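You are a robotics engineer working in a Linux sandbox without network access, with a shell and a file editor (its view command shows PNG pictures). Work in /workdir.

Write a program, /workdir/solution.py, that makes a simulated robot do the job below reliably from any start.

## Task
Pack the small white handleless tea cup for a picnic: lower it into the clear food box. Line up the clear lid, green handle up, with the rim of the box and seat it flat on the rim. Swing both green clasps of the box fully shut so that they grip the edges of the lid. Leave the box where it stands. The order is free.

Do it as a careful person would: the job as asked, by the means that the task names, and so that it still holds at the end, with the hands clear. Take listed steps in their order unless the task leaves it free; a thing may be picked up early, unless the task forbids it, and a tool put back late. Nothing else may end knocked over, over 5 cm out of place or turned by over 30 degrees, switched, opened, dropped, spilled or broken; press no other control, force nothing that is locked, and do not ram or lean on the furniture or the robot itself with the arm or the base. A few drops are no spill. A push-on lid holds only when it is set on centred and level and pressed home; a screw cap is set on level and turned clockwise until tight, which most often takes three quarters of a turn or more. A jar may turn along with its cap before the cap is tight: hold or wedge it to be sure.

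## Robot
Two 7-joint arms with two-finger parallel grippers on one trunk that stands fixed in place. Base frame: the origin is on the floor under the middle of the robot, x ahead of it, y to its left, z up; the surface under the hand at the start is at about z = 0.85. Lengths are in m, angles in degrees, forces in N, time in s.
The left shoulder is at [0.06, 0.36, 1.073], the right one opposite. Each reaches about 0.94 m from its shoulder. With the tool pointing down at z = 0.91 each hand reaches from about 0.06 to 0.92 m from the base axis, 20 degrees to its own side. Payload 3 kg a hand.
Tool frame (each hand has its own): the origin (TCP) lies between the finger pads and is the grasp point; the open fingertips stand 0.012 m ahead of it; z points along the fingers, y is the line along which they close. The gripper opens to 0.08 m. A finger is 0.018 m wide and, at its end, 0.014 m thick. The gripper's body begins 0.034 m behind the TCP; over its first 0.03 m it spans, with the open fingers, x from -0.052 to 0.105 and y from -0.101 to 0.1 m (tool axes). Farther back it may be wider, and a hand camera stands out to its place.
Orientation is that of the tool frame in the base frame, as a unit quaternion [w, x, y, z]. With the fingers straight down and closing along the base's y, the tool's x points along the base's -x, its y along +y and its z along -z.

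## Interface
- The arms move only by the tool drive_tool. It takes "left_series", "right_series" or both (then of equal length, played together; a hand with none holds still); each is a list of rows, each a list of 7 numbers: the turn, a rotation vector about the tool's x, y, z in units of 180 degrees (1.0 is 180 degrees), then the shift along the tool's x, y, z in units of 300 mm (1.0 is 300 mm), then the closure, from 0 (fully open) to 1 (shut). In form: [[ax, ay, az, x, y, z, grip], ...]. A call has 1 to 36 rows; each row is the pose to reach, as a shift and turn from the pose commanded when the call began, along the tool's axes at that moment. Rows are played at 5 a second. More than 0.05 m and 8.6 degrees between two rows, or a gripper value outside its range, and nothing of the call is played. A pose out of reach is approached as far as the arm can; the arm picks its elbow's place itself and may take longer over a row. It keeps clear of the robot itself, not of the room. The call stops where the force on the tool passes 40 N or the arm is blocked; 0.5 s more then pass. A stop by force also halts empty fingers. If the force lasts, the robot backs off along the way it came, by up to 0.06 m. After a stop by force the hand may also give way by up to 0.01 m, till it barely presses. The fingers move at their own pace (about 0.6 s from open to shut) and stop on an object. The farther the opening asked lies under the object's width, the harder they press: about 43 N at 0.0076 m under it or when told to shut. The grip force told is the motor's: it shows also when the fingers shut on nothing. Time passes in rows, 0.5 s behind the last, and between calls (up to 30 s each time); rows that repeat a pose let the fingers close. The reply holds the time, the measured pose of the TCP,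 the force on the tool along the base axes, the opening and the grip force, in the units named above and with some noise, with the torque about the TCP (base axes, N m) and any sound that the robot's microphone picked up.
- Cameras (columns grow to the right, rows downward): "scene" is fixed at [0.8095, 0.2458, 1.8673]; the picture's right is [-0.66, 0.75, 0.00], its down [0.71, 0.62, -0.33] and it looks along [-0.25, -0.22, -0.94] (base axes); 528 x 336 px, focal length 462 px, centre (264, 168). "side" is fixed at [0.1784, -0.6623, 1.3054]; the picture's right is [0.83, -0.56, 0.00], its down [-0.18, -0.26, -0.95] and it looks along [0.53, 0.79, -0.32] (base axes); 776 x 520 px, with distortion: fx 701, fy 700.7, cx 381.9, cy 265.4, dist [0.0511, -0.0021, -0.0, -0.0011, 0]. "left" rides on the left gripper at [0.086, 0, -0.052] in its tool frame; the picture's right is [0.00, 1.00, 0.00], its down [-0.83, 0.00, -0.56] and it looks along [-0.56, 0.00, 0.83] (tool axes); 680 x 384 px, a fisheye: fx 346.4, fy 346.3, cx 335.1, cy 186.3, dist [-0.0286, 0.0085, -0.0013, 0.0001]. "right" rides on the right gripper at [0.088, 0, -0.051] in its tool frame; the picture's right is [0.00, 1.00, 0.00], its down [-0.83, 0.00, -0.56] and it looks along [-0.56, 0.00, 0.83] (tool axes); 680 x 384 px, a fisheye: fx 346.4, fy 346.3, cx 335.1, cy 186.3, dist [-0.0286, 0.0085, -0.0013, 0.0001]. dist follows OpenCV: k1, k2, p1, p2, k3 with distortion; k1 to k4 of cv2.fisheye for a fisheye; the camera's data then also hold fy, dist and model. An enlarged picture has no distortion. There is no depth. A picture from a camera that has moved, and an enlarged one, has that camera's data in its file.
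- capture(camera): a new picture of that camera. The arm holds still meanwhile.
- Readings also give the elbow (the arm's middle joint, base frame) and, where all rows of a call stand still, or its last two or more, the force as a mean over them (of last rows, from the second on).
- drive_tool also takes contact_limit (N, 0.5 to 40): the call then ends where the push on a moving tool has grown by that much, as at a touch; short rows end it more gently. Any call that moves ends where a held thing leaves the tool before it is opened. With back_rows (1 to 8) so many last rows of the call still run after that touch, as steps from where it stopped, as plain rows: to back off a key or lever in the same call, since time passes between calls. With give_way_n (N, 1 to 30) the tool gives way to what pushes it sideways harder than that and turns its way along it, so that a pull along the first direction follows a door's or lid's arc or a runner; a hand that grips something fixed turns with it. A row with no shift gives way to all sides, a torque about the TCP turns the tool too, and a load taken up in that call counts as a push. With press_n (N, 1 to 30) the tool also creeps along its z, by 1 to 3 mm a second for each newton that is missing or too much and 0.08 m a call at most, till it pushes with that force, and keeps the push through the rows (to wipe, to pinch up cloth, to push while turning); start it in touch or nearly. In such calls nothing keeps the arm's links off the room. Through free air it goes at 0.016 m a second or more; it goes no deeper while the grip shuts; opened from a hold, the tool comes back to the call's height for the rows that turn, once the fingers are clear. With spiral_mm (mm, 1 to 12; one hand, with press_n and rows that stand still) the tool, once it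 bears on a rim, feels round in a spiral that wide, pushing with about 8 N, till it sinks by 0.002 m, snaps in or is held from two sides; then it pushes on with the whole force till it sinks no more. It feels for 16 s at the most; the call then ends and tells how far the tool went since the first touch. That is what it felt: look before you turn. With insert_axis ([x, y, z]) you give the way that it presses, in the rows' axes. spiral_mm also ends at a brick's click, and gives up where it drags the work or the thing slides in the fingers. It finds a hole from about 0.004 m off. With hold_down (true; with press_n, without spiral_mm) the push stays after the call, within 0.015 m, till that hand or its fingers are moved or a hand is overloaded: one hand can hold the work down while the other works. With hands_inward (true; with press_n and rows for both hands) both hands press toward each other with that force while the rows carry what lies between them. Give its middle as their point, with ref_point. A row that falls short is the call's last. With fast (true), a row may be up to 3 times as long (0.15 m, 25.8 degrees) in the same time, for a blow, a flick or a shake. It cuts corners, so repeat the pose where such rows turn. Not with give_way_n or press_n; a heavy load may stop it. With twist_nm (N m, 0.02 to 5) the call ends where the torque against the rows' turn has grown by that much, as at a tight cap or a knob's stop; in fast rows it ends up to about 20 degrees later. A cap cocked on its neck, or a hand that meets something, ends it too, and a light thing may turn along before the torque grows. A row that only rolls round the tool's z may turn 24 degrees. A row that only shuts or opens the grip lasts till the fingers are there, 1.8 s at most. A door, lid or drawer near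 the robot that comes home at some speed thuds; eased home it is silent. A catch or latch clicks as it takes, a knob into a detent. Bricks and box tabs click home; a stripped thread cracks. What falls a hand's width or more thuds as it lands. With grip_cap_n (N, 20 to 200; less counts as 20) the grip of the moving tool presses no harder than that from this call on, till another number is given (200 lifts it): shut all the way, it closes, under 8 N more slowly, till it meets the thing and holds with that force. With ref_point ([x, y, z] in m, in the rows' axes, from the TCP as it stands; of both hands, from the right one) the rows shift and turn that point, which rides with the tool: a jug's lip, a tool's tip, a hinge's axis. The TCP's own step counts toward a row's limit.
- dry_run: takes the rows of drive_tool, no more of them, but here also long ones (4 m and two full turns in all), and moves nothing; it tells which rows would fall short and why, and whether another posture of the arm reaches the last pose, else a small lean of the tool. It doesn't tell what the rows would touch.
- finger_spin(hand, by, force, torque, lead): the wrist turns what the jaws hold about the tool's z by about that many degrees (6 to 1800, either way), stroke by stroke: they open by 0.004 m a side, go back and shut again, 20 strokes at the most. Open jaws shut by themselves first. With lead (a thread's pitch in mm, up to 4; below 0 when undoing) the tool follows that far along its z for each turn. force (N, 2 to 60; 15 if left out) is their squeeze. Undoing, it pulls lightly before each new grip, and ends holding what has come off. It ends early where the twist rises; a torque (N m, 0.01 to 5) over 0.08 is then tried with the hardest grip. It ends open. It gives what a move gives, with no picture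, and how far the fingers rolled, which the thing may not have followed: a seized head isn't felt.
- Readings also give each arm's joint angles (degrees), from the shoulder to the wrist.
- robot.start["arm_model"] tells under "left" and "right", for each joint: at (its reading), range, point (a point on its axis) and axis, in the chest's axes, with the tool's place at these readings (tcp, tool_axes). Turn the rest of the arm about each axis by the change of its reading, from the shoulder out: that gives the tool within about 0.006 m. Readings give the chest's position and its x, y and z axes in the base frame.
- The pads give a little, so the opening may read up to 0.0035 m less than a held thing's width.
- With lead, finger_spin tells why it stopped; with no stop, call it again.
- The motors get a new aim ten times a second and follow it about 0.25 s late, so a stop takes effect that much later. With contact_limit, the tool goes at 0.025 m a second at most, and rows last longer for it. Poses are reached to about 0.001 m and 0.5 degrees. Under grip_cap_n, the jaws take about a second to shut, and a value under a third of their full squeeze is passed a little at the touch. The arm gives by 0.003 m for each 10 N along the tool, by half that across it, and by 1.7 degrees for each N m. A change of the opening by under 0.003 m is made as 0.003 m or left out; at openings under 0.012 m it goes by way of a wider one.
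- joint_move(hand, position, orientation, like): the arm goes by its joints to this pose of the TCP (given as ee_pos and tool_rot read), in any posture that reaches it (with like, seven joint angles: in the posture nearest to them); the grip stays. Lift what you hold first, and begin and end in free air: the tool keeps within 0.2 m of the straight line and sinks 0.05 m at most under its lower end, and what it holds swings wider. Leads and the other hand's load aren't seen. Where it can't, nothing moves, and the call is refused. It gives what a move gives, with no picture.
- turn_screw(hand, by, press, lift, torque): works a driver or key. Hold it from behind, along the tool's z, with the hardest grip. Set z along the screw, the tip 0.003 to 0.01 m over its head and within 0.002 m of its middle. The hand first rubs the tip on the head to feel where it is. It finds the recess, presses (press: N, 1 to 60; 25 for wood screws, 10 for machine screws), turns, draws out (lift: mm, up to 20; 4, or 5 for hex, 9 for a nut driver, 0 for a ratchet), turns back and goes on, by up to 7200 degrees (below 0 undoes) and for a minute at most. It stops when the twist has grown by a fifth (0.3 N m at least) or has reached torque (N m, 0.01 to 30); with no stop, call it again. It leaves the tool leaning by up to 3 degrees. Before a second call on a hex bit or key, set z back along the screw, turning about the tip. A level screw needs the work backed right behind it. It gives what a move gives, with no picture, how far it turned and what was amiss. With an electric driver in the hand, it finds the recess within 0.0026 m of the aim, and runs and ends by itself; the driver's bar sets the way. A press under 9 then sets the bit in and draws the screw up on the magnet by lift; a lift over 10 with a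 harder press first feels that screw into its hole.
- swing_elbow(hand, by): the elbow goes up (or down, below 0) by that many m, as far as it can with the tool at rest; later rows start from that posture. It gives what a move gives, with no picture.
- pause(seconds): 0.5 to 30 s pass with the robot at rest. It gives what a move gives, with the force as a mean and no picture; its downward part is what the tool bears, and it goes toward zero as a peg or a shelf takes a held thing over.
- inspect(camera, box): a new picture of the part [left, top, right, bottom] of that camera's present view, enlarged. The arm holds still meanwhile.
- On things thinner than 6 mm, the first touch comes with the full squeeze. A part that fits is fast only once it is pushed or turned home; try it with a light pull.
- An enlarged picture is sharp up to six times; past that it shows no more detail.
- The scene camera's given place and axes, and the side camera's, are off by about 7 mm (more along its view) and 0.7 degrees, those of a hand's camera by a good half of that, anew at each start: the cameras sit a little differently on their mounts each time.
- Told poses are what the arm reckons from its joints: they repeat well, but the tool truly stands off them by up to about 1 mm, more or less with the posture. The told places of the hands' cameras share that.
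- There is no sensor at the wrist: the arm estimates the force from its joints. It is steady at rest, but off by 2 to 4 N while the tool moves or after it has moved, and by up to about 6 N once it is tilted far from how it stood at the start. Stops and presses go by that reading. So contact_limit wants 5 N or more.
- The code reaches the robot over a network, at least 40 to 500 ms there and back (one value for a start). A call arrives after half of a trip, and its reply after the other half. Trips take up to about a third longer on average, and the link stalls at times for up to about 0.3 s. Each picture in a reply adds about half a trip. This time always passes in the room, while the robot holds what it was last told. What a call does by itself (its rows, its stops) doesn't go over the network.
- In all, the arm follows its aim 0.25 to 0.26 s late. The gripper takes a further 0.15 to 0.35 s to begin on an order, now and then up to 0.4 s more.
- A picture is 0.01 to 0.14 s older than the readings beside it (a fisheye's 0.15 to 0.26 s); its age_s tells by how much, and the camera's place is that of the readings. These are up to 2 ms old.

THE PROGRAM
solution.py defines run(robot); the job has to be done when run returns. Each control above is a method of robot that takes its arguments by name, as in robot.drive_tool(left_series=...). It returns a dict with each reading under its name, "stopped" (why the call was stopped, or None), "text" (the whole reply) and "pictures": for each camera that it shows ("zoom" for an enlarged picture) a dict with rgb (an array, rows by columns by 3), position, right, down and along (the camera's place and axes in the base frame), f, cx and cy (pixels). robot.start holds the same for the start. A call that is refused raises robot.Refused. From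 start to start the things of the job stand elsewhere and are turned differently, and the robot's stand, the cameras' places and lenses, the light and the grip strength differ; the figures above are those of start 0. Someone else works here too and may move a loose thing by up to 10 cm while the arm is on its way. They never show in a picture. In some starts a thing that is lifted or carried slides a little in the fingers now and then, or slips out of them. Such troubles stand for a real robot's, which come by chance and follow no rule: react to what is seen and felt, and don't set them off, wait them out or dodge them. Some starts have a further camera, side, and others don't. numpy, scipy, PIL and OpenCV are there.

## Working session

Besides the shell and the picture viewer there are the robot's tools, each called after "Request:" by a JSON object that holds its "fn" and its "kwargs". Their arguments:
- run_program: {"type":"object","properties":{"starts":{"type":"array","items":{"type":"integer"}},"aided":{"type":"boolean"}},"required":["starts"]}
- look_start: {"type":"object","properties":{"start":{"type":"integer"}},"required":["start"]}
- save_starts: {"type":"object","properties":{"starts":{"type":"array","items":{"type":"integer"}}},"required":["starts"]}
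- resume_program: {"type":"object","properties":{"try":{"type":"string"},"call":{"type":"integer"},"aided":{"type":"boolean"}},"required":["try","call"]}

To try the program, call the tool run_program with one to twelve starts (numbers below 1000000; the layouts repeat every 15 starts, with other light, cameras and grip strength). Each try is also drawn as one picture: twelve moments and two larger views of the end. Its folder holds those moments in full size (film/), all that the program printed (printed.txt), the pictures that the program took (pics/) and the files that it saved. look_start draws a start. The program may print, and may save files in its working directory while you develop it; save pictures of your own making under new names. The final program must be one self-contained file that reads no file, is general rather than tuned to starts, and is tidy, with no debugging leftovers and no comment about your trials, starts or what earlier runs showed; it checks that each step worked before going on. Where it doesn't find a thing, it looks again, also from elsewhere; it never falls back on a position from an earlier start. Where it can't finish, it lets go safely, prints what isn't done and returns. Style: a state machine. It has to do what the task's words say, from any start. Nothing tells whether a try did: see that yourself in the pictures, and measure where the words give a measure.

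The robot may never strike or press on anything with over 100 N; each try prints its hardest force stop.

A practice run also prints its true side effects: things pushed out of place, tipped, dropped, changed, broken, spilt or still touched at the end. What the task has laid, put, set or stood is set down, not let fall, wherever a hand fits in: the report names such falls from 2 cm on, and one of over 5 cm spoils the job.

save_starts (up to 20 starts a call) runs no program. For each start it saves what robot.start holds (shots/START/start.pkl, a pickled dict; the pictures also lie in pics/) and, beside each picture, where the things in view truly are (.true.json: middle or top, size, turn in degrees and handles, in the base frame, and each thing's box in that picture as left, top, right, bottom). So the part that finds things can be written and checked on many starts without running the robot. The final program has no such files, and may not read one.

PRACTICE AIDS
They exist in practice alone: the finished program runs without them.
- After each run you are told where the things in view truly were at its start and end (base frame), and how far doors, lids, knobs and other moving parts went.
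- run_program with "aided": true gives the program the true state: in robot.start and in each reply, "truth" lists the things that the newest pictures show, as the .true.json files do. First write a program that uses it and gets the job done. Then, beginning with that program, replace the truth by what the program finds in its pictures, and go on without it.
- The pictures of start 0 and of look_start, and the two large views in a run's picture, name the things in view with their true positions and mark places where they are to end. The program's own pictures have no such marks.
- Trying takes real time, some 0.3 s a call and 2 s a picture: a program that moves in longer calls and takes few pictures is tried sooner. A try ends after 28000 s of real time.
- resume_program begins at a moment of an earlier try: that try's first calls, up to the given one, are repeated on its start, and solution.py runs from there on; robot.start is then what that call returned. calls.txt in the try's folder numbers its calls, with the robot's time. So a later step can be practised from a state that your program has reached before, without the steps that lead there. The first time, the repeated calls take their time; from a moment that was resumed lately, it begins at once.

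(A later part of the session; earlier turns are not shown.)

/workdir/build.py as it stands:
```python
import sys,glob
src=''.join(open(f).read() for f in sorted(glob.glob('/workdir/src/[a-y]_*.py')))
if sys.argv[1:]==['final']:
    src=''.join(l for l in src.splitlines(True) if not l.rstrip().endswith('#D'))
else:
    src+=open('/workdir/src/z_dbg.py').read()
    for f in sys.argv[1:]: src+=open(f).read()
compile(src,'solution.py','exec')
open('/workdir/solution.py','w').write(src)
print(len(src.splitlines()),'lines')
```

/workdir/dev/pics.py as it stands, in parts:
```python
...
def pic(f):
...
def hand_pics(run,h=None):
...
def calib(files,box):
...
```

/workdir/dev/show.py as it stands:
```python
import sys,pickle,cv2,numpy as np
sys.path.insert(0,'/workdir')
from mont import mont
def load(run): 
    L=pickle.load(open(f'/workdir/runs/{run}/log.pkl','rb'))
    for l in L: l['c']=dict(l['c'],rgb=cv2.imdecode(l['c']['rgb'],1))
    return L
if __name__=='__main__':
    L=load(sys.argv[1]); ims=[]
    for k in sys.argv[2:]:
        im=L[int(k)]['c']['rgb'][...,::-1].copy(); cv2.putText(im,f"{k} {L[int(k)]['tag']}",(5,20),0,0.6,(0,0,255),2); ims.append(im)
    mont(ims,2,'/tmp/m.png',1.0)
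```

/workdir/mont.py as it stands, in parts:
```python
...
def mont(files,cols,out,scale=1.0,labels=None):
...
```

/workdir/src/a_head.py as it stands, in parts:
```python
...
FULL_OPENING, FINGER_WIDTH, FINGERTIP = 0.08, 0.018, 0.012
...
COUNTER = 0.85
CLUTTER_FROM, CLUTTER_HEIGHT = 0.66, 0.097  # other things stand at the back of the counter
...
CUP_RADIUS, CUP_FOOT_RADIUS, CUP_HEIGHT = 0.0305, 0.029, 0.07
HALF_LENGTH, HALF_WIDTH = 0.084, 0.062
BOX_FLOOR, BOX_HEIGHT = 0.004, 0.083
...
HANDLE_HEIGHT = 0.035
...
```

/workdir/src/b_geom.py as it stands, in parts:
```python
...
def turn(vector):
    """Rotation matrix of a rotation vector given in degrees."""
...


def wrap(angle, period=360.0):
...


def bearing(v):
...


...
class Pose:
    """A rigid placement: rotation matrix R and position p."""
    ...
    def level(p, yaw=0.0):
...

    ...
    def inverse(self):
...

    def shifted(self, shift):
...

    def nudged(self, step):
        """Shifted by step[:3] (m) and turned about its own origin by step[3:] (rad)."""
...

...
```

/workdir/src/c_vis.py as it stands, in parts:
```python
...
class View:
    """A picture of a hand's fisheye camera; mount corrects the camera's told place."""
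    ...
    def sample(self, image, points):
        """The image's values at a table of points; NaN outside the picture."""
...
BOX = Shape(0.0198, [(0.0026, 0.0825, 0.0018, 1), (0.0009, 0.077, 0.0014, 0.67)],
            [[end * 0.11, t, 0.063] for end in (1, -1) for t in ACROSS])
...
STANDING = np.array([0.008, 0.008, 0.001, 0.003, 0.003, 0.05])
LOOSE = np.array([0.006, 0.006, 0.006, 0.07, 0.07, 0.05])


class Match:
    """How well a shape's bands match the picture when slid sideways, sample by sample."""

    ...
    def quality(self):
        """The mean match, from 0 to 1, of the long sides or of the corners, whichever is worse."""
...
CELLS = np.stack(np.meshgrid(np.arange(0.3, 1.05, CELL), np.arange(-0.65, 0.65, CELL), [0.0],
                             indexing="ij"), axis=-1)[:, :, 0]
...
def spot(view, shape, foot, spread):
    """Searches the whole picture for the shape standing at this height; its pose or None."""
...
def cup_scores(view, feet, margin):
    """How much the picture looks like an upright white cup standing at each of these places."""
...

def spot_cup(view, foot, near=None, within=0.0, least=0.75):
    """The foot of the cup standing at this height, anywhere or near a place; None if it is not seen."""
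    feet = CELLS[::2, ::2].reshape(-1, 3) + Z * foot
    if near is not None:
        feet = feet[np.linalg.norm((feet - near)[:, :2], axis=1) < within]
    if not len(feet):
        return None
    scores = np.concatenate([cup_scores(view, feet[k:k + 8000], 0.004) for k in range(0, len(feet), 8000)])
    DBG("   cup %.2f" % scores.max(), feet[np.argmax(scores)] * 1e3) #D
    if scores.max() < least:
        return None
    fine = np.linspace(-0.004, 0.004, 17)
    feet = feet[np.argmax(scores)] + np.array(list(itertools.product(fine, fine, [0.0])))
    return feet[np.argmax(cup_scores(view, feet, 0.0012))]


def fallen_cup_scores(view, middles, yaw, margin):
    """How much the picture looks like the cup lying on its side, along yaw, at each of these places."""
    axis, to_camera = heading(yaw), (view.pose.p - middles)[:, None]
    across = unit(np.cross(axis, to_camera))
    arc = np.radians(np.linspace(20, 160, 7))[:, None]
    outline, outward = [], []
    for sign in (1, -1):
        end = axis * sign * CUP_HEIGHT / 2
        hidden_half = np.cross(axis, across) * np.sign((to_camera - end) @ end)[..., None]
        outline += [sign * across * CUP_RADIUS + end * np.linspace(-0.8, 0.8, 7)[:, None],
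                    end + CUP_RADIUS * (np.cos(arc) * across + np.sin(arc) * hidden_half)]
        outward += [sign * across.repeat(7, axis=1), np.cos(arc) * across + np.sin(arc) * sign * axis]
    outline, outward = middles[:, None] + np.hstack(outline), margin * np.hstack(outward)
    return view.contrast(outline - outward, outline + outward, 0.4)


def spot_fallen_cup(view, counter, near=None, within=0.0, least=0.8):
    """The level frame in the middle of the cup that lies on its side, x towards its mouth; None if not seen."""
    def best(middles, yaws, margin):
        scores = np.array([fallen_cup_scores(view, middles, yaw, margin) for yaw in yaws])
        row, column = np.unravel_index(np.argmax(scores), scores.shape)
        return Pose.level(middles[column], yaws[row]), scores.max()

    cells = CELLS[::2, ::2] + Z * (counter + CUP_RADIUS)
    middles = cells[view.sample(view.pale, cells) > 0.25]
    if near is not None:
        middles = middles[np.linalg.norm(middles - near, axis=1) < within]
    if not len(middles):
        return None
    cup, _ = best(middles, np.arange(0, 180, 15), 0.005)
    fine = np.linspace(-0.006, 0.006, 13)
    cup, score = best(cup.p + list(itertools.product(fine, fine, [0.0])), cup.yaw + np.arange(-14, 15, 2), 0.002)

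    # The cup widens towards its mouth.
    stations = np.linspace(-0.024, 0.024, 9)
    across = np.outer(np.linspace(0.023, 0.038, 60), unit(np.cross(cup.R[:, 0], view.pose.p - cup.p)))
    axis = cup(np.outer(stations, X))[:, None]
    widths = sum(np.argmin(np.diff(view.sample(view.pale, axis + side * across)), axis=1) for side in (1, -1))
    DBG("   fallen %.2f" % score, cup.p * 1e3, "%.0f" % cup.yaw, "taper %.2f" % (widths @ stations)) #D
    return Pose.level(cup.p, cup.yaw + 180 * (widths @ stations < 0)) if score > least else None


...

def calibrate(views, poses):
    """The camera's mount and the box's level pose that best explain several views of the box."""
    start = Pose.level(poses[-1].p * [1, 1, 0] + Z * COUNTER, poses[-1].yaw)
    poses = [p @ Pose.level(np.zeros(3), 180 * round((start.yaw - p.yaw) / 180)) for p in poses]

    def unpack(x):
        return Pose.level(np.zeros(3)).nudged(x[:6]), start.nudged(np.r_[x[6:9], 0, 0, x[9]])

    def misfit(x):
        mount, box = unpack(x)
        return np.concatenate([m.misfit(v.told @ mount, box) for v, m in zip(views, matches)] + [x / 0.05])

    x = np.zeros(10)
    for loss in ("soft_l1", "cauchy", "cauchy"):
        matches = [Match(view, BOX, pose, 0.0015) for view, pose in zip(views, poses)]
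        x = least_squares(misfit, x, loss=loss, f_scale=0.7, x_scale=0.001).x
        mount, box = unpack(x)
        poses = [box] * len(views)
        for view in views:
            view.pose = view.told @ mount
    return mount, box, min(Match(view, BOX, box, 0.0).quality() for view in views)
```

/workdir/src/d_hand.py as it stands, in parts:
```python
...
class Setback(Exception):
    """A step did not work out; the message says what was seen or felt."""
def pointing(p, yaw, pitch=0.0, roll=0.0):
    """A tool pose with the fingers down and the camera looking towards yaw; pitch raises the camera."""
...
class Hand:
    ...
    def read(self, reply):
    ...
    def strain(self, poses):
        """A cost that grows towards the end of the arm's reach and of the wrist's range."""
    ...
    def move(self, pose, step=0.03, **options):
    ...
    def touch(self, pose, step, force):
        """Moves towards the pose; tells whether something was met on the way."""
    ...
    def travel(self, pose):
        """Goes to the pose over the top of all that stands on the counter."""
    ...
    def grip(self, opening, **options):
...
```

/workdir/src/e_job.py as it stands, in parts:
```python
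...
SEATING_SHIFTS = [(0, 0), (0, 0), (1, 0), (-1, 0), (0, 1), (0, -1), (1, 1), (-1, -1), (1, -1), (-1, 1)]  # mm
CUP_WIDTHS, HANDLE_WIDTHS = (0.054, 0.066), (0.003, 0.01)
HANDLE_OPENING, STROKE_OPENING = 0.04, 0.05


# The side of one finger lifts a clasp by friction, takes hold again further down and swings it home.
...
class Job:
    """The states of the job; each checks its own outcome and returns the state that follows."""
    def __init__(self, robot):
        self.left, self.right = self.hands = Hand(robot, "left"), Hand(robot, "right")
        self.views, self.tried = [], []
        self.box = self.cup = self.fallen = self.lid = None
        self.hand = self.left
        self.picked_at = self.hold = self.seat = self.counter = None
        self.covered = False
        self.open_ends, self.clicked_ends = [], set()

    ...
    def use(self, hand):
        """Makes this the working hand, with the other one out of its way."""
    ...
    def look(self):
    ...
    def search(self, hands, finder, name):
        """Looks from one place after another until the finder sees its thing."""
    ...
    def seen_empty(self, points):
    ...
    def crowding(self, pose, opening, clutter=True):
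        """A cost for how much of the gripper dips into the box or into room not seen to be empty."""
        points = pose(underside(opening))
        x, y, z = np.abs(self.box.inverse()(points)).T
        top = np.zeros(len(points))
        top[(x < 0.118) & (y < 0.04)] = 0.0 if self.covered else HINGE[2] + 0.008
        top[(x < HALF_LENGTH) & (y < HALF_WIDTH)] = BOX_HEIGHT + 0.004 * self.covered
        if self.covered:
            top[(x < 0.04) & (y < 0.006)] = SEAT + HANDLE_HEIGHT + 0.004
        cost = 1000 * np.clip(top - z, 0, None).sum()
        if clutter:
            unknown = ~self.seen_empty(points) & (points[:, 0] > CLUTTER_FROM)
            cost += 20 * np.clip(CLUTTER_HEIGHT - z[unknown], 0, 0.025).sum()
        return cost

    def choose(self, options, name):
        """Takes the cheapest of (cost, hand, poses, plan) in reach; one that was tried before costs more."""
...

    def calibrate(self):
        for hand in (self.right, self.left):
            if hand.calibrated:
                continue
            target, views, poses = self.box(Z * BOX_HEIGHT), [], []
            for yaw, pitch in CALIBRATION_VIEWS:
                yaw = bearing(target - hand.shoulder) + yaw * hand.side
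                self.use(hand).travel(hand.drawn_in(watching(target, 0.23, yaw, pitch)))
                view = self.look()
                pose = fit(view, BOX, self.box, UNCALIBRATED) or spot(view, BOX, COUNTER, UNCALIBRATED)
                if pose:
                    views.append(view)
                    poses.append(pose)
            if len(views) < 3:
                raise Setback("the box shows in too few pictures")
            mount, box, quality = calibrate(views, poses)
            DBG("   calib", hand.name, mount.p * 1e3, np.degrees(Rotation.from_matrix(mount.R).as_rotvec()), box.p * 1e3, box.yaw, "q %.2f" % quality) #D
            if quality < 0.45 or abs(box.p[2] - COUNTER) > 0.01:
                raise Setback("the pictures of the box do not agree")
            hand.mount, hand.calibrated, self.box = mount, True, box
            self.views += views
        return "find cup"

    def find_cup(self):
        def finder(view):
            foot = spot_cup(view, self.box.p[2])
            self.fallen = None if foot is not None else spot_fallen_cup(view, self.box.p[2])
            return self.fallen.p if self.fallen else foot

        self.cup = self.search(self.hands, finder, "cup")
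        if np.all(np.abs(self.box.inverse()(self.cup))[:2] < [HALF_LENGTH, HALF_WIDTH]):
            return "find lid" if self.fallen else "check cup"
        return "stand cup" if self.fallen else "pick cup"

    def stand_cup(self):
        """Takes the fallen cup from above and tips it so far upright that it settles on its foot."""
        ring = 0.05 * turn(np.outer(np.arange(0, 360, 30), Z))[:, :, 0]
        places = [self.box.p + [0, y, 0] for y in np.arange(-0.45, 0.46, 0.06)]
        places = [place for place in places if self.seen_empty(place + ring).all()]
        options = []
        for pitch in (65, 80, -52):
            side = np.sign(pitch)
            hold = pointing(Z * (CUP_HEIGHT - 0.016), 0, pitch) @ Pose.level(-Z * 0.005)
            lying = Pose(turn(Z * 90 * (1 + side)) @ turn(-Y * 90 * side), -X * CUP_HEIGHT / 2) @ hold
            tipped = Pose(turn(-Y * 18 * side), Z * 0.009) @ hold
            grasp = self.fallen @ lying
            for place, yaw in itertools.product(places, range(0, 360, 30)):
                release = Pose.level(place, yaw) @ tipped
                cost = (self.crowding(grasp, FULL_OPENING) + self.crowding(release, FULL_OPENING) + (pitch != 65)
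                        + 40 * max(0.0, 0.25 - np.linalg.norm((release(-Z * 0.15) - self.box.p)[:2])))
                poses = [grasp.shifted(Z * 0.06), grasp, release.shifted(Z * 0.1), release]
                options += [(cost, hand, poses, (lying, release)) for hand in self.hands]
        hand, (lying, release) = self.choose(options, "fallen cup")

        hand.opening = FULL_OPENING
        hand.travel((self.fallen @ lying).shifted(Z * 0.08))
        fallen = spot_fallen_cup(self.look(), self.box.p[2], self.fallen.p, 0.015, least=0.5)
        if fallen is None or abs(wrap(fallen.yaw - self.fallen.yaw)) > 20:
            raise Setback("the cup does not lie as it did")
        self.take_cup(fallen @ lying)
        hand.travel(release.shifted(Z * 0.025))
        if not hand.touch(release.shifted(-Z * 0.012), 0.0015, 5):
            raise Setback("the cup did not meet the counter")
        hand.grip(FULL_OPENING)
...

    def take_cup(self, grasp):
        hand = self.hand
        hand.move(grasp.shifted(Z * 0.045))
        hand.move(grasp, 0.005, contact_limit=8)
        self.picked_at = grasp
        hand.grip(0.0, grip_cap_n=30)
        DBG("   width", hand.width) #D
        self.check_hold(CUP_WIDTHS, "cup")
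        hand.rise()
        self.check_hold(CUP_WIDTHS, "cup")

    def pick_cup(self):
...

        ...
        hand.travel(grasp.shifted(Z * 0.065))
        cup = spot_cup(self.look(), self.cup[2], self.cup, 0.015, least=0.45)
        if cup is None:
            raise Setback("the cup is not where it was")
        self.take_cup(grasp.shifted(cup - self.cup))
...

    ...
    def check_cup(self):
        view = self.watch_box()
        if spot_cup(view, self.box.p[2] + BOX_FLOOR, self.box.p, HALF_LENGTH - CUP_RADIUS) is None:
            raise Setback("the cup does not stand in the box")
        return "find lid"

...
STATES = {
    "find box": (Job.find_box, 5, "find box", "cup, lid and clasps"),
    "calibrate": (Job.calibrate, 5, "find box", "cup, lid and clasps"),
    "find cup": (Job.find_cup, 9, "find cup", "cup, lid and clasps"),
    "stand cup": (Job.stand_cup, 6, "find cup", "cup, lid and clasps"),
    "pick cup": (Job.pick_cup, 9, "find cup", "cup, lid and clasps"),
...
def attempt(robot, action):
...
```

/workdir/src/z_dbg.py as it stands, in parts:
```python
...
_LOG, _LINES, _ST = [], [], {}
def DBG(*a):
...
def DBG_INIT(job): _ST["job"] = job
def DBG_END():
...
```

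```bash
cd /workdir; cp -r src dev/src_v1; python3 - <<'E'
def sub(p,pairs):
    s=open(p).read()
    for old,new in pairs:
        if isinstance(old,tuple):
            i=s.index(old[0]); j=s.index(old[1],i) if old[1] else len(s)
            s=s[:i]+new+s[j:]
        else:
            assert s.count(old)==1,(old,s.count(old)); s=s.replace(old,new)
    open(p,'w').write(s)

sub('src/c_vis.py',[
('''LOOSE = np.array([0.006, 0.006, 0.006, 0.07, 0.07, 0.05])
''','''LOOSE = np.array([0.006, 0.006, 0.006, 0.07, 0.07, 0.05])
LEVEL = np.array([0.02, 0.02, 0.003, 0, 0, 0.05])
MOUNT = np.repeat([0.004, 0.007], 3)
TOLD = np.repeat([0.0004, 0.001], 3)
'''),
(('def spot_cup(','def fallen_cup_scores'),'''def spot_cup(view, height, near=None, within=0.0):
    """The likeliest foot of a cup standing at this height, anywhere or near a place, and its score."""
    feet = CELLS[::2, ::2].reshape(-1, 3) + Z * height
    if near is not None:
        feet = feet[np.linalg.norm((feet - near)[:, :2], axis=1) < within]
    if not len(feet):
        return None, 0.0
    scores = np.concatenate([cup_scores(view, feet[k:k + 8000], 0.004) for k in range(0, len(feet), 8000)])
    DBG("   cup %.2f" % scores.max(), feet[np.argmax(scores)] * 1e3) #D
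    fine = np.linspace(-0.004, 0.004, 17)
    feet = feet[np.argmax(scores)] + np.array(list(itertools.product(fine, fine, [0.0])))
    return feet[np.argmax(cup_scores(view, feet, 0.0012))], scores.max()


'''),
('''def spot_fallen_cup(view, counter, near=None, within=0.0, least=0.8):
    """The level frame in the middle of the cup that lies on its side, x towards its mouth; None if not seen."""
''','''def spot_fallen_cup(view, counter, near=None, within=0.0):
    """The likeliest frame of a cup lying on its side (in its middle, x towards its mouth) and its score."""
'''),
('''    if not len(middles):
        return None
''','''    if not len(middles):
        return None, 0.0
'''),
('(widths @ stations < 0)) if score > least else None','(widths @ stations < 0)), score'),
(('def calibrate(',None),'''def calibrate(views, poses):
    """The camera's mount and the box's level pose that best explain several views of the box.

    The arm stands off its told pose a little differently in each posture, so each view may give a little.
    """
    start = Pose.level(poses[-1].p * [1, 1, 0] + Z * COUNTER, poses[-1].yaw)
    poses = [p @ Pose.level(np.zeros(3), 180 * round((start.yaw - p.yaw) / 180)) for p in poses]
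    spreads = np.array([MOUNT, LEVEL] + [TOLD] * len(views))

    def unpack(x):
        steps = x.reshape(-1, 6) * spreads
        mount = Pose.level(np.zeros(3)).nudged(steps[0])
        return mount, start.nudged(steps[1]), [(v.told @ mount).nudged(s) for v, s in zip(views, steps[2:])]

    def misfit(x, loss):
        _, box, cameras = unpack(x)
        pixels = np.concatenate([match.misfit(camera, box) for match, camera in zip(matches, cameras)])
        return np.r_[np.sign(pixels) * np.sqrt(loss((pixels / 0.7) ** 2)), x]

    x = np.zeros(spreads.size)
    for loss in (lambda square: 2 * np.sqrt(1 + square) - 2, np.log1p):
        matches = [Match(view, BOX, pose, 0.0015) for view, pose in zip(views, poses)]
        x = least_squares(misfit, x, ftol=1e-4, args=(loss,)).x
        mount, box, cameras = unpack(x)
        poses = [box] * len(views)
        for view, camera in zip(views, cameras):
            view.pose = camera
    return mount, box, min(Match(view, BOX, box, 0.0).quality() for view in views)
'''),
])

sub('src/e_job.py',[
('''CUP_WIDTHS, HANDLE_WIDTHS = (0.054, 0.066), (0.003, 0.01)
HANDLE_OPENING, STROKE_OPENING = 0.04, 0.05

''','''CUP_WIDTHS, HANDLE_WIDTHS = (0.054, 0.074), (0.003, 0.01)
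HANDLE_OPENING, STROKE_OPENING = 0.04, 0.05

# A fallen cup is moved by a hold round it or over its ends, and stood up by a slanting hold near its mouth.
MOVING_HOLDS = ([pointing([x, 0, 0.007], yaw) for x in (0, -0.02, 0.02) for yaw in (0, 180)]
                + [pointing(Z * (CUP_RADIUS - 0.006), yaw) for yaw in (90, -90)])
UPENDING_HOLD = pointing(X * 0.019, 180, -25) @ Pose.level(-Z * 0.005)
NEARLY_UPRIGHT = Pose(turn(-Y * 72), Z * 0.0423)
'''),
('''        self.views, self.tried = [], []
''','''        self.views, self.tried = [], []
        self.calibration_turns = itertools.cycle((0, 20, -20, 10, -10))
'''),
('''    def calibrate(self):
        for hand in''','''    def calibrate(self):
        turned = next(self.calibration_turns)
        for hand in'''),
('bearing(target - hand.shoulder) + yaw * hand.side','bearing(target - hand.shoulder) + (yaw + turned) * hand.side'),
(('    def find_cup(self):','    def take_cup('),'''    def find_cup(self):
        def finder(view):
            foot, standing = spot_cup(view, self.box.p[2])
            fallen, lying = spot_fallen_cup(view, self.box.p[2])
            self.fallen = fallen if lying > standing else None
            if max(standing, lying) > 0.8:
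                return fallen.p if self.fallen else foot
            return None

        self.cup = self.search(self.hands, finder, "cup")
        if np.all(np.abs(self.box.inverse()(self.cup))[:2] < [HALF_LENGTH, HALF_WIDTH]):
            return "find lid" if self.fallen else "check cup"
        return "move cup" if self.fallen else "pick cup"

    def move_cup(self):
        """Lays the fallen cup on a free patch of the counter, its mouth towards the robot."""
        patch = np.array(list(itertools.product(np.linspace(-0.04, 0.04, 5), np.linspace(-0.08, 0.08, 9), [0])))
        places = [self.box.p * [1, 0, 1] + Y * y for y in np.arange(-0.55, 0.56, 0.05)]
        targets = [Pose.level(place + Z * CUP_RADIUS, yaw) for place in places for yaw in (180, 150, 210)
                   if self.seen_empty(place + patch).all()]
        options = []
        for target, hold in itertools.product(targets, MOVING_HOLDS):
            poses = [self.fallen @ hold, target @ hold, target @ UPENDING_HOLD]
            cost = (sum(self.crowding(pose, FULL_OPENING) for pose in poses) + 30 * np.linalg.norm(hold.p)
                    + abs(wrap(target.yaw - 180)) / 60 + np.linalg.norm(target.p - self.fallen.p))
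            options += [(cost, hand, poses[:2], (target, hold)) for hand in self.hands]
        _, (target, hold) = self.choose(options, "fallen cup")
        self.take_fallen_cup(hold)
        self.set_down(target @ hold)
        self.fallen = target
        return "stand cup"

    def stand_cup(self):
        """Tips the fallen cup so far upright that it settles on its foot."""
        grasp, options = self.fallen @ UPENDING_HOLD, []
        for hand, yaw in itertools.product(self.hands, range(-90, 91, 30)):
            release = Pose.level(self.fallen.p - Z * CUP_RADIUS, yaw) @ NEARLY_UPRIGHT @ UPENDING_HOLD
            wrist_to_box = np.linalg.norm((release(-Z * 0.15) - self.box.p)[:2])
            cost = self.crowding(release, FULL_OPENING) + abs(yaw) / 90 + 40 * max(0.0, 0.25 - wrist_to_box)
            options.append((cost, hand, [grasp, grasp.shifted(Z * 0.1), release.shifted(Z * 0.1), release], release))
        _, release = self.choose(options, "fallen cup")
        self.take_fallen_cup(UPENDING_HOLD)
        self.set_down(release)
        return "find cup"

    def take_fallen_cup(self, hold):
        hand = self.hand
        hand.opening = FULL_OPENING
        hand.travel((self.fallen @ hold).shifted(Z * 0.08))
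        fallen, score = spot_fallen_cup(self.look(), self.box.p[2], self.fallen.p, 0.02)
        if score < 0.5 or abs(wrap(fallen.yaw - self.fallen.yaw)) > 20:
            raise Setback("the cup does not lie as it did")
        self.take_cup(fallen @ hold)

    def set_down(self, release):
        hand = self.hand
        hand.travel(release.shifted(Z * 0.025))
        if not hand.touch(release.shifted(-Z * 0.012), 0.0015, 5):
            raise Setback("the cup did not meet the counter")
        hand.grip(FULL_OPENING)
        self.picked_at = None
        hand.move(hand.pose @ Pose.level(-Z * 0.06), 0.004)

'''),
('''        cup = spot_cup(self.look(), self.cup[2], self.cup, 0.015, least=0.45)
        if cup is None:
''','''        cup, score = spot_cup(self.look(), self.cup[2], self.cup, 0.015)
        if score < 0.45:
'''),
('''        if spot_cup(view, self.box.p[2] + BOX_FLOOR, self.box.p, HALF_LENGTH - CUP_RADIUS) is None:
''','''        _, score = spot_cup(view, self.box.p[2] + BOX_FLOOR, self.box.p, HALF_LENGTH - CUP_RADIUS)
        if score < 0.75:
'''),
('''    "find cup": (Job.find_cup, 9, "find cup", "cup, lid and clasps"),
''','''    "find cup": (Job.find_cup, 14, "find cup", "cup, lid and clasps"),
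    "move cup": (Job.move_cup, 8, "find cup", "cup, lid and clasps"),
'''),
])
E
python3 build.py; cd /tmp; python3 - <<'E'
import sys,time; sys.path.insert(0,'/workdir/dev')
from pics import *
F=hand_pics('033_start3414')
S.DBG=lambda *a:None
box=S.spot(S.View(pic(F[0]),I),S.BOX,S.COUNTER,S.UNCALIBRATED)
views,poses,(m,b,q)=calib(F[1:5],box); print(m.p*1e3,b.p*1e3,b.yaw,q)
S.DBG=print
for n in ('056','132','150','168','172'):
    v=S.View(pic(f'/workdir/runs/033_start11222/pics/{n}_left.png'),I); t=time.process_time(); S.spot_cup(v,0.85); t1=time.process_time(); S.spot_fallen_cup(v,0.85); print(n,round(t1-t,2),round(time.process_time()-t1,2))
E
```

```text
1107 lines
[-0.2 -0.   0.1] [693.    9.  850.4] 87.01442424841426 0.6956274326175779
   cup 0.65 [645. 145. 850.]
   fallen 0.98 [654.  145.  880.5] 150 taper -0.62
056 1.38 2.3
   cup 0.64 [645. 145. 850.]
   fallen 0.98 [654.  146.  880.5] 150 taper -0.75
132 1.2 2.28
   cup 0.48 [660. 145. 850.]
   fallen 0.99 [669.  150.  880.5] 15 taper 0.62
150 1.22 2.04
   cup 0.60 [760. 105. 850.]
   fallen 0.98 [770.  101.  880.5] 150 taper -0.52
168 0.93 1.61
   cup 0.61 [760. 105. 850.]
   fallen 0.97 [770.  101.  880.5] 150 taper -0.59
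172 0.93 1.61
```

Request:
{"fn": "resume_program", "kwargs": {"try": "033_start11222", "call": 44, "aided": true}}

```text
start 11222: the program ran to its end; ended at 478 s after 239 calls; force stops 0; side effects: none; picture: runs/036_start11222/film.png
truly, at the start (base frame, m): small tea cup middle [0.58, 0.189, 0.885], turned 139.0 degrees; clear food box middle [0.603, 0.021, 0.891], turned -163.0 degrees; clear box lid middle [0.669, -0.186, 0.869], turned -171.0 degrees; clear box top [0.603, 0.021, 0.933], turned -163.0 degrees; green box clasp middle [0.633, -0.077, 0.913], turned to 100.0 degrees (shut 0.0, open 150.0); green box clasp middle [0.573, 0.119, 0.913], turned to 100.0 degrees (shut 0.0, open 150.0); plastic board middle [0.87, 0.38, 0.855], turned -88.0 degrees
truly, at the end (base frame, m): small tea cup middle [0.603, 0.019, 0.889], turned 69.0 degrees; clear food box middle [0.601, 0.019, 0.891], turned -162.0 degrees; clear box lid middle [0.602, 0.019, 0.947], turned -162.0 degrees; clear box top [0.601, 0.019, 0.933], turned -162.0 degrees; green box clasp middle [0.628, -0.063, 0.932], turned to -0.0 degrees (shut 0.0, open 150.0); green box clasp middle [0.575, 0.101, 0.932], turned to 0.1 degrees (shut 0.0, open 150.0)
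truly, parts that move: green box clasp turns from 0 (shut) to 150 (open) degrees: 100 at the start, 100 to 100 on the way, 100 at the end; green box clasp turns from 0 (shut) to 150 (open) degrees: 100 at the start, 100 to 100 on the way, 100 at the end; top drawer unit drawer slides from 0 (shut) to 663 (open) mm: 0 at the start, 0 to 0 on the way, 0 at the end; green box clasp turns from 0 (shut) to 150 (open) degrees: 100 at the start, 100 to 100 on the way, 100 at the end; green box clasp turns from 0 (shut) to 150 (open) degrees: 100 at the start, 100 to 100 on the way, 100 at the end; green box clasp turns from 0 (shut) to 150 (open) degrees: 100 at the start, 60.2 to 100 on the way, 60.2 at the end; kettle switch turns from 0 (shut) to 14 (open) degrees: 0 at the start, 0 to 0 on the way, 0 at the end; left pot cupboard door turns from 0 (shut) to 108 (open) degrees: 0 at the start, 0 to 0 on the way, 0 at the end
move cup: what was held has slipped out of the fingers
pick cup: what was held has slipped out of the fingers
stand cup: the cup does not lie as it did
move cup: what was held has slipped out of the fingers
The cup is packed, the lid is seated and both clasps are shut.
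```

```bash
cd /workdir; D=$(ls -d runs/*_start11222 | tail -1); echo $D; sed -n '/^find cup/,/^place cup/p' $D/debug.txt | sed 's/; box.*//' | cut -c1-230 | awk '!/   dry/ || (n++ % 15 < 2)' | head -60
```

```text
runs/036_start11222
find cup 110.8
  look#9 left t 115.5  cup [0.657, 0.145, 0.88] 68.0 88
   cup 0.64 [650.  145.  850.4]
   fallen 0.99 [660.  144.  880.9] 152 taper -0.56
move cup 115.5
   chose left cost 2.64 strain 0.60 spare 0.164 twist [127, -64] yaw 62 lean 0 []
  look#10 left t 125.1  cup [0.657, 0.145, 0.88] 68.0 88
   fallen 0.81 [659.  144.  880.9] 150 taper -1.40
   width 0.0694
   stop stopped in row 5 (left hand): the held thing left the tool; the commanded pose is now the measured one [658.8 144.8 982.8] [-0.5, 0.3, -0.1]
find cup 137.5
  look#11 left t 141.3  cup [0.672, 0.123, 0.88] -142.0 88
   cup 0.58 [665.  125.  850.4]
   fallen 0.81 [675.  124.  880.9] 148 taper -0.88
move cup 141.3
   chose left cost 3.15 strain 0.52 spare 0.143 twist [124, -64] yaw 58 lean 0 []
  look#12 left t 151.4  cup [0.672, 0.123, 0.88] -142.0 88
   fallen 0.81 [674.  120.  880.9] 152 taper -0.68
   width 0.0696
   stop stopped in row 15 (left hand): the force on the tool changed by as much as was asked; the commanded pose now l [604.  549.7 910.2] [0.5, 0.0, 0.3]
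stand cup 173.7
   chose left cost 0.77 strain 0.10 spare 0.316 twist [25, 25, -94, -94] yaw -0 lean 25 
  look#13 left t 180.5  cup [0.597, 0.554, 0.88] 82.0 88
   fallen 0.67 [596.  553.  880.9] 2 taper -0.71
   width 0.0592
   stop stopped in row 18 (left hand): the force on the tool changed by as much as was asked; the commanded pose now l [605.6 552.1 914.9] [-1.5, 0.1, 0.4]
find cup 203.7
  look#14 left t 210.3  cup [0.597, 0.542, 0.885] -109.0 0
   cup 1.29 [600.  545.  850.4]
   fallen 0.75 [605.  552.  880.9] 50 taper 1.86
pick cup 210.3
   chose left cost 0.06 strain 0.06 spare 0.143 twist [26, 26, -86] yaw 0 lean 0 []
  look#15 left t 218.7  cup [0.597, 0.542, 0.885] -109.0 0
   cup 1.20 [595.  540.  850.4]
   width 0.0598
   stop stopped in row 6 (left hand): the held thing left the tool; the commanded pose is now the measured one [ 598.4  540.7 1007.2] [1.1, -0.3, -0.6]
find cup 231.2
  look#16 left t 235.5  cup [0.606, 0.466, 0.88] -168.0 88
   cup 0.48 [615.  460.  850.4]
   fallen 1.00 [609.  466.  880.9] 99 taper -0.61
move cup 235.5
   chose left cost 0.83 strain 0.01 spare 0.225 twist [43, -64] yaw 9 lean 0 []
  look#17 left t 246.4  cup [0.606, 0.466, 0.88] -168.0 88
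   fallen 0.96 [608.  463.  880.9] 97 taper -0.61
   width 0.0696
   stop stopped in row 19 (left hand): the force on the tool changed by as much as was asked; the commanded pose now l [603.3 550.  905.3] [-0.1, -1.1, 2.1]
stand cup 268.4
   chose left cost 1.77 strain 0.10 spare 0.316 twist [25, 25, -94, -94] yaw -0 lean 25 
  look#18 left t 275.2  cup [0.603, 0.59, 0.88] -94.0 88
   fallen 0.26 [591.  571.  880.9] 111 taper 0.76
find cup 276.7
  look#19 left t 281.2  cup [0.603, 0.59, 0.88] -94.0 88
   cup 0.45 [865.  -20.  850.4]
   fallen 0.99 [604.  594.  880.9] -4 taper -0.62
move cup 281.2
   chose left cost 0.68 strain 0.00 spare 0.228 twist [17, 25] yaw -4 lean 0 []
  look#20 left t 290.6  cup [0.603, 0.59, 0.88] -94.0 88
   fallen 0.85 [601.  590.  880.9] -2 taper -0.67
   width 0.0606
   stop stopped in row 6 (left hand): the held thing left the tool; the commanded pose is now the measured one [581.  590.  998.3] [0.4, -0.7, 0.9]
```

```bash
cd /tmp; python3 - <<'E'
import sys; sys.path.insert(0,'/workdir/dev')
from pics import *
from show import load
from mont import mont
L=load('036_start11222')
V=[S.View(l['c'],S.Pose(*l['mount'])) for l in L[1:10]]
C=S.CELLS+S.Z*0.85
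m=np.any([np.nan_to_num(v.sample(v.bare,C))>0.5 for v in V],axis=0)
im=np.nan_to_num(V[-1].sample(L[9]['c']['rgb'][...,::-1].astype(np.float32),C)).astype(np.uint8)
im2=im.copy(); im2[m]=(0,160,0)
ims=[cv2.resize(i[::-1,::-1],None,fx=1.3,fy=1.3) for i in (im,im2)]+[L[k]['c']['rgb'][...,::-1].copy() for k in (9,13)]
mont(ims,2,'/tmp/m.png',0.85)
E
```

```text
(no output)
```

View /tmp/m.png

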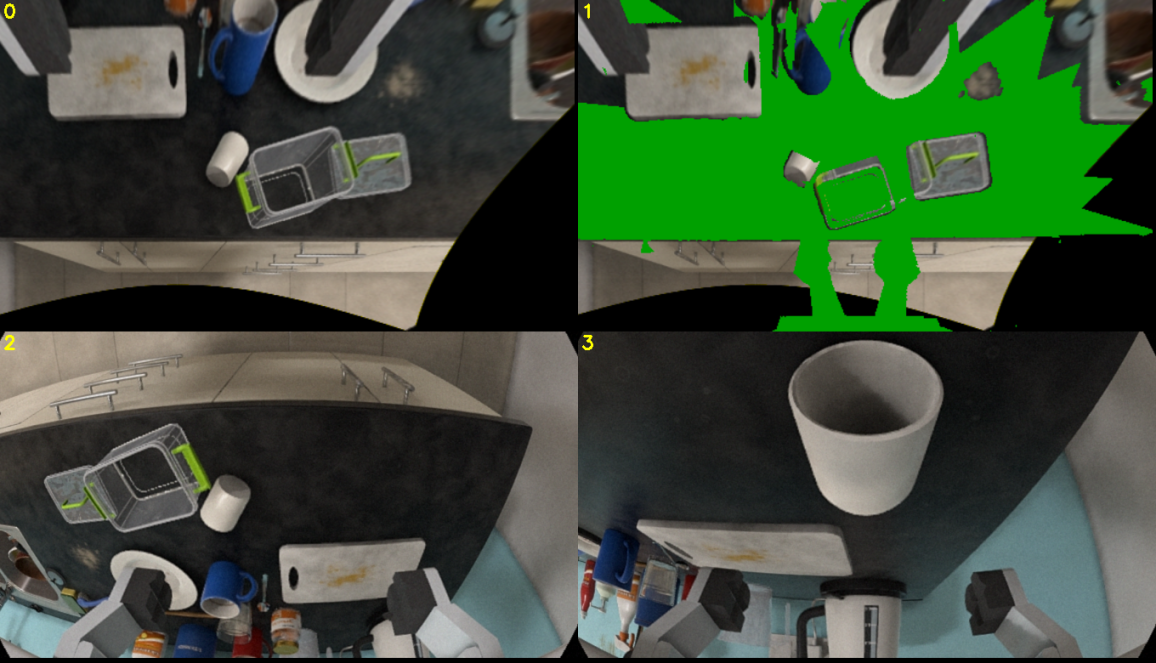

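```bash
cd /workdir; cat > dev/sub.py <<'E'
def sub(p,pairs):
    s=open(p).read()
    for old,new in pairs:
        if isinstance(old,tuple):
            i=s.index(old[0]); j=s.index(old[1],i) if old[1] else len(s)
            s=s[:i]+new+s[j:]
        else:
            assert s.count(old)==1,(old,s.count(old)); s=s.replace(old,new)
    open(p,'w').write(s)
E
python3 - <<'E'
import sys; sys.path.insert(0,'dev')
from sub import sub
sub('src/e_job.py',[
('''            unknown = ~self.seen_empty(points) & (points[:, 0] > CLUTTER_FROM)
            cost += 20 * np.clip(CLUTTER_HEIGHT - z[unknown], 0, 0.025).sum()
        return cost
''','''            behind = points[:, :1] > [self.box.p[0] - 0.05, CLUTTER_FROM]
            height = (behind * [HANDLE_HEIGHT + 0.005, CLUTTER_HEIGHT]).max(axis=1)
            cost += 20 * np.clip(height - z, 0, 0.025)[~self.seen_empty(points)].sum()
        return cost

    def free_places(self):
        """Places to either side of the box where the counter has been seen bare."""
        patch = np.array(list(itertools.product(np.linspace(-0.04, 0.04, 5), np.linspace(-0.08, 0.08, 9), [0])))
        places = [self.box.p * [1, 0, 1] + Y * y for y in np.arange(-0.55, 0.56, 0.05)]
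        return [place for place in places if self.seen_empty(place + patch).all()]
'''),
('return "move cup" if self.fallen else "pick cup"','return "stand cup" if self.fallen else "pick cup"'),
(('    def move_cup(self):','    def take_fallen_cup('),'''    def stand_cup(self):
        """Tips the fallen cup so far upright that it settles on its foot."""
        grasp, options = self.fallen @ UPENDING_HOLD, []
        if self.crowding(grasp, FULL_OPENING) > 1:
            return "move cup"
        for place, yaw in itertools.product(self.free_places(), range(-90, 91, 30)):
            release = Pose.level(place, yaw) @ NEARLY_UPRIGHT @ UPENDING_HOLD
            wrist_to_box = np.linalg.norm((release(-Z * 0.15) - self.box.p)[:2])
            cost = (self.crowding(release, FULL_OPENING) + 40 * max(0.0, 0.25 - wrist_to_box)
                    + abs(yaw) / 90 + np.linalg.norm(place - self.fallen.p))
            poses = [grasp, grasp.shifted(Z * 0.13), release.shifted(Z * 0.1), release]
            options += [(cost, hand, poses, release) for hand in self.hands]
        try:
            _, release = self.choose(options, "fallen cup")
        except Setback:
            return "move cup"
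        self.take_fallen_cup(UPENDING_HOLD)
        self.set_down(release)
        return "find cup"

    def move_cup(self):
        """Lays the fallen cup where there is room to stand it up, its mouth towards the robot."""
        options = []
        for place, yaw, hold in itertools.product(self.free_places(), (180, 150, 210), MOVING_HOLDS):
            laid = Pose.level(place + Z * CUP_RADIUS, yaw)
            grasp, release = self.fallen @ hold, laid @ hold
            cost = (sum(self.crowding(pose, FULL_OPENING) for pose in (grasp, release, laid @ UPENDING_HOLD))
                    + 30 * np.linalg.norm(hold.p) + abs(yaw - 180) / 60 + np.linalg.norm(place - self.fallen.p))
            options += [(cost, hand, [grasp, release], (hold, release)) for hand in self.hands]
        _, (hold, release) = self.choose(options, "fallen cup")
        self.take_fallen_cup(hold)
        self.set_down(release)
        return "find cup"

'''),
('''    "find cup": (Job.find_cup, 14, "find cup", "cup, lid and clasps"),
    "move cup": (Job.move_cup, 8, "find cup", "cup, lid and clasps"),
    "stand cup": (Job.stand_cup, 6, "find cup", "cup, lid and clasps"),
    "pick cup": (Job.pick_cup, 9, "find cup", "cup, lid and clasps"),
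''','''    "find cup": (Job.find_cup, 24, "find cup", "cup, lid and clasps"),
    "stand cup": (Job.stand_cup, 16, "find cup", "cup, lid and clasps"),
    "move cup": (Job.move_cup, 9, "find cup", "cup, lid and clasps"),
    "pick cup": (Job.pick_cup, 9, "find cup", "cup, lid and clasps"),
'''),
])
E
cat > dev/x_fall.py <<'E'


_run = run
def run(robot):
    """Exercise: lays the cup on its side in many places and lets the states stand it up again."""
    job = Job(robot); DBG_INIT(job)
    def until(state, end):
        for _ in range(14):
            if state == end: return True
            DBG(state, job.hand.reply["clock"])
            try: state = STATES[state][0](job)
            except (Setback, robot.Refused) as t:
                print("   ", state, t); attempt(robot, job.let_go); state = STATES[state][2]
        return False
    until("find box", "pick cup")
    rng = np.random.default_rng(int(job.box.p[0] * 1e6))
    home = job.cup.copy()
    for trial in range(4):
        # tip the standing cup over, then put it somewhere awkward
        opts = []
        for yaw in range(0, 360, 30):
            hold = pointing(Z * (CUP_HEIGHT - 0.016), 0, 55) @ Pose.level(-Z * 0.005)
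            g = Pose.level(job.cup, yaw) @ hold
            lying = Pose(turn(Z * 180) @ turn(-Y * 90), -X * CUP_HEIGHT / 2) @ hold
            for place in job.free_places():
                for y2 in (180, 150, 210):
                    r = Pose.level(place + Z * (CUP_RADIUS + 0.01), y2) @ lying
                    r2 = Pose.level(place + Z * CUP_RADIUS, y2) @ Pose(turn(-Y * 10), Z * 0.006) @ lying
                    c = job.crowding(g, 0.08) + job.crowding(r2, 0.08) + 40 * max(0, 0.25 - np.linalg.norm((g(-Z * 0.15) - job.box.p)[:2])) + 20 * max(0, g(-Z * 0.2)[0] - 0.62) + abs(wrap(yaw - 180)) / 90 + np.linalg.norm(place - home)
                    opts += [(c, h, [g.shifted(Z * 0.06), g, r2.shifted(Z * 0.1), r2], (g, r2)) for h in job.hands]
        try:
            DBG("SETUP")
            hand, (g, r) = job.choose(opts, "setup")
            hand.opening = 0.08; hand.travel(g.shifted(Z * 0.06)); job.take_cup(g); job.set_down(r)
            if job.find_cup() != "stand cup": print("setup: not lying"); continue
            for _ in range(3000):
                p = home * [1, 1, 0] + [*rng.normal(0, 0.07, 2), job.box.p[2] + CUP_RADIUS]; f = Pose.level(p, rng.uniform(0, 360))
                foot = f(np.array(list(itertools.product((-0.04, 0, 0.04), (-0.035, 0, 0.035), [-CUP_RADIUS]))))
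                b = np.abs(job.box.inverse()(foot))
                if not job.seen_empty(foot).all() or p[0] < job.box.p[0] - 0.03 or ((b[:, 0] < 0.086) & (b[:, 1] < 0.064)).any() or ((b[:, 0] < 0.118) & (b[:, 1] < 0.04)).any(): continue
                opts = [(job.crowding(f @ h, 0.08) + job.crowding(job.fallen @ h, 0.08), hand, [job.fallen @ h, f @ h], h) for h in MOVING_HOLDS for hand in job.hands]
                opts = [o for o in opts if o[0] + o[1].strain(o[2]) < 6]
                if opts: break
            hand, h = job.choose(opts, "setup2"); job.take_fallen_cup(h); job.set_down(f @ h)
        except Setback as t:
            print("setup:", t); attempt(robot, job.let_go)
        job.tried.clear(); n = len(_LINES)
        ok = until("find cup", "pick cup")
        t = [l.split("cup [")[1].split(";")[0] for l in _LINES[n:] if "look#" in l and "cup [" in l]
        print(trial, "ok" if ok else "FAILED", [l.split(" ")[0] for l in _LINES[n:] if l.startswith(("stand", "move"))], t[:1], t[-1:], [l.split()[-1] for l in _LINES[n:] if "width" in l])
        if not ok: break
    attempt(robot, lambda: job.use(None))
    DBG_END()
E
python3 build.py dev/x_fall.py
```

```text
1170 lines
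```

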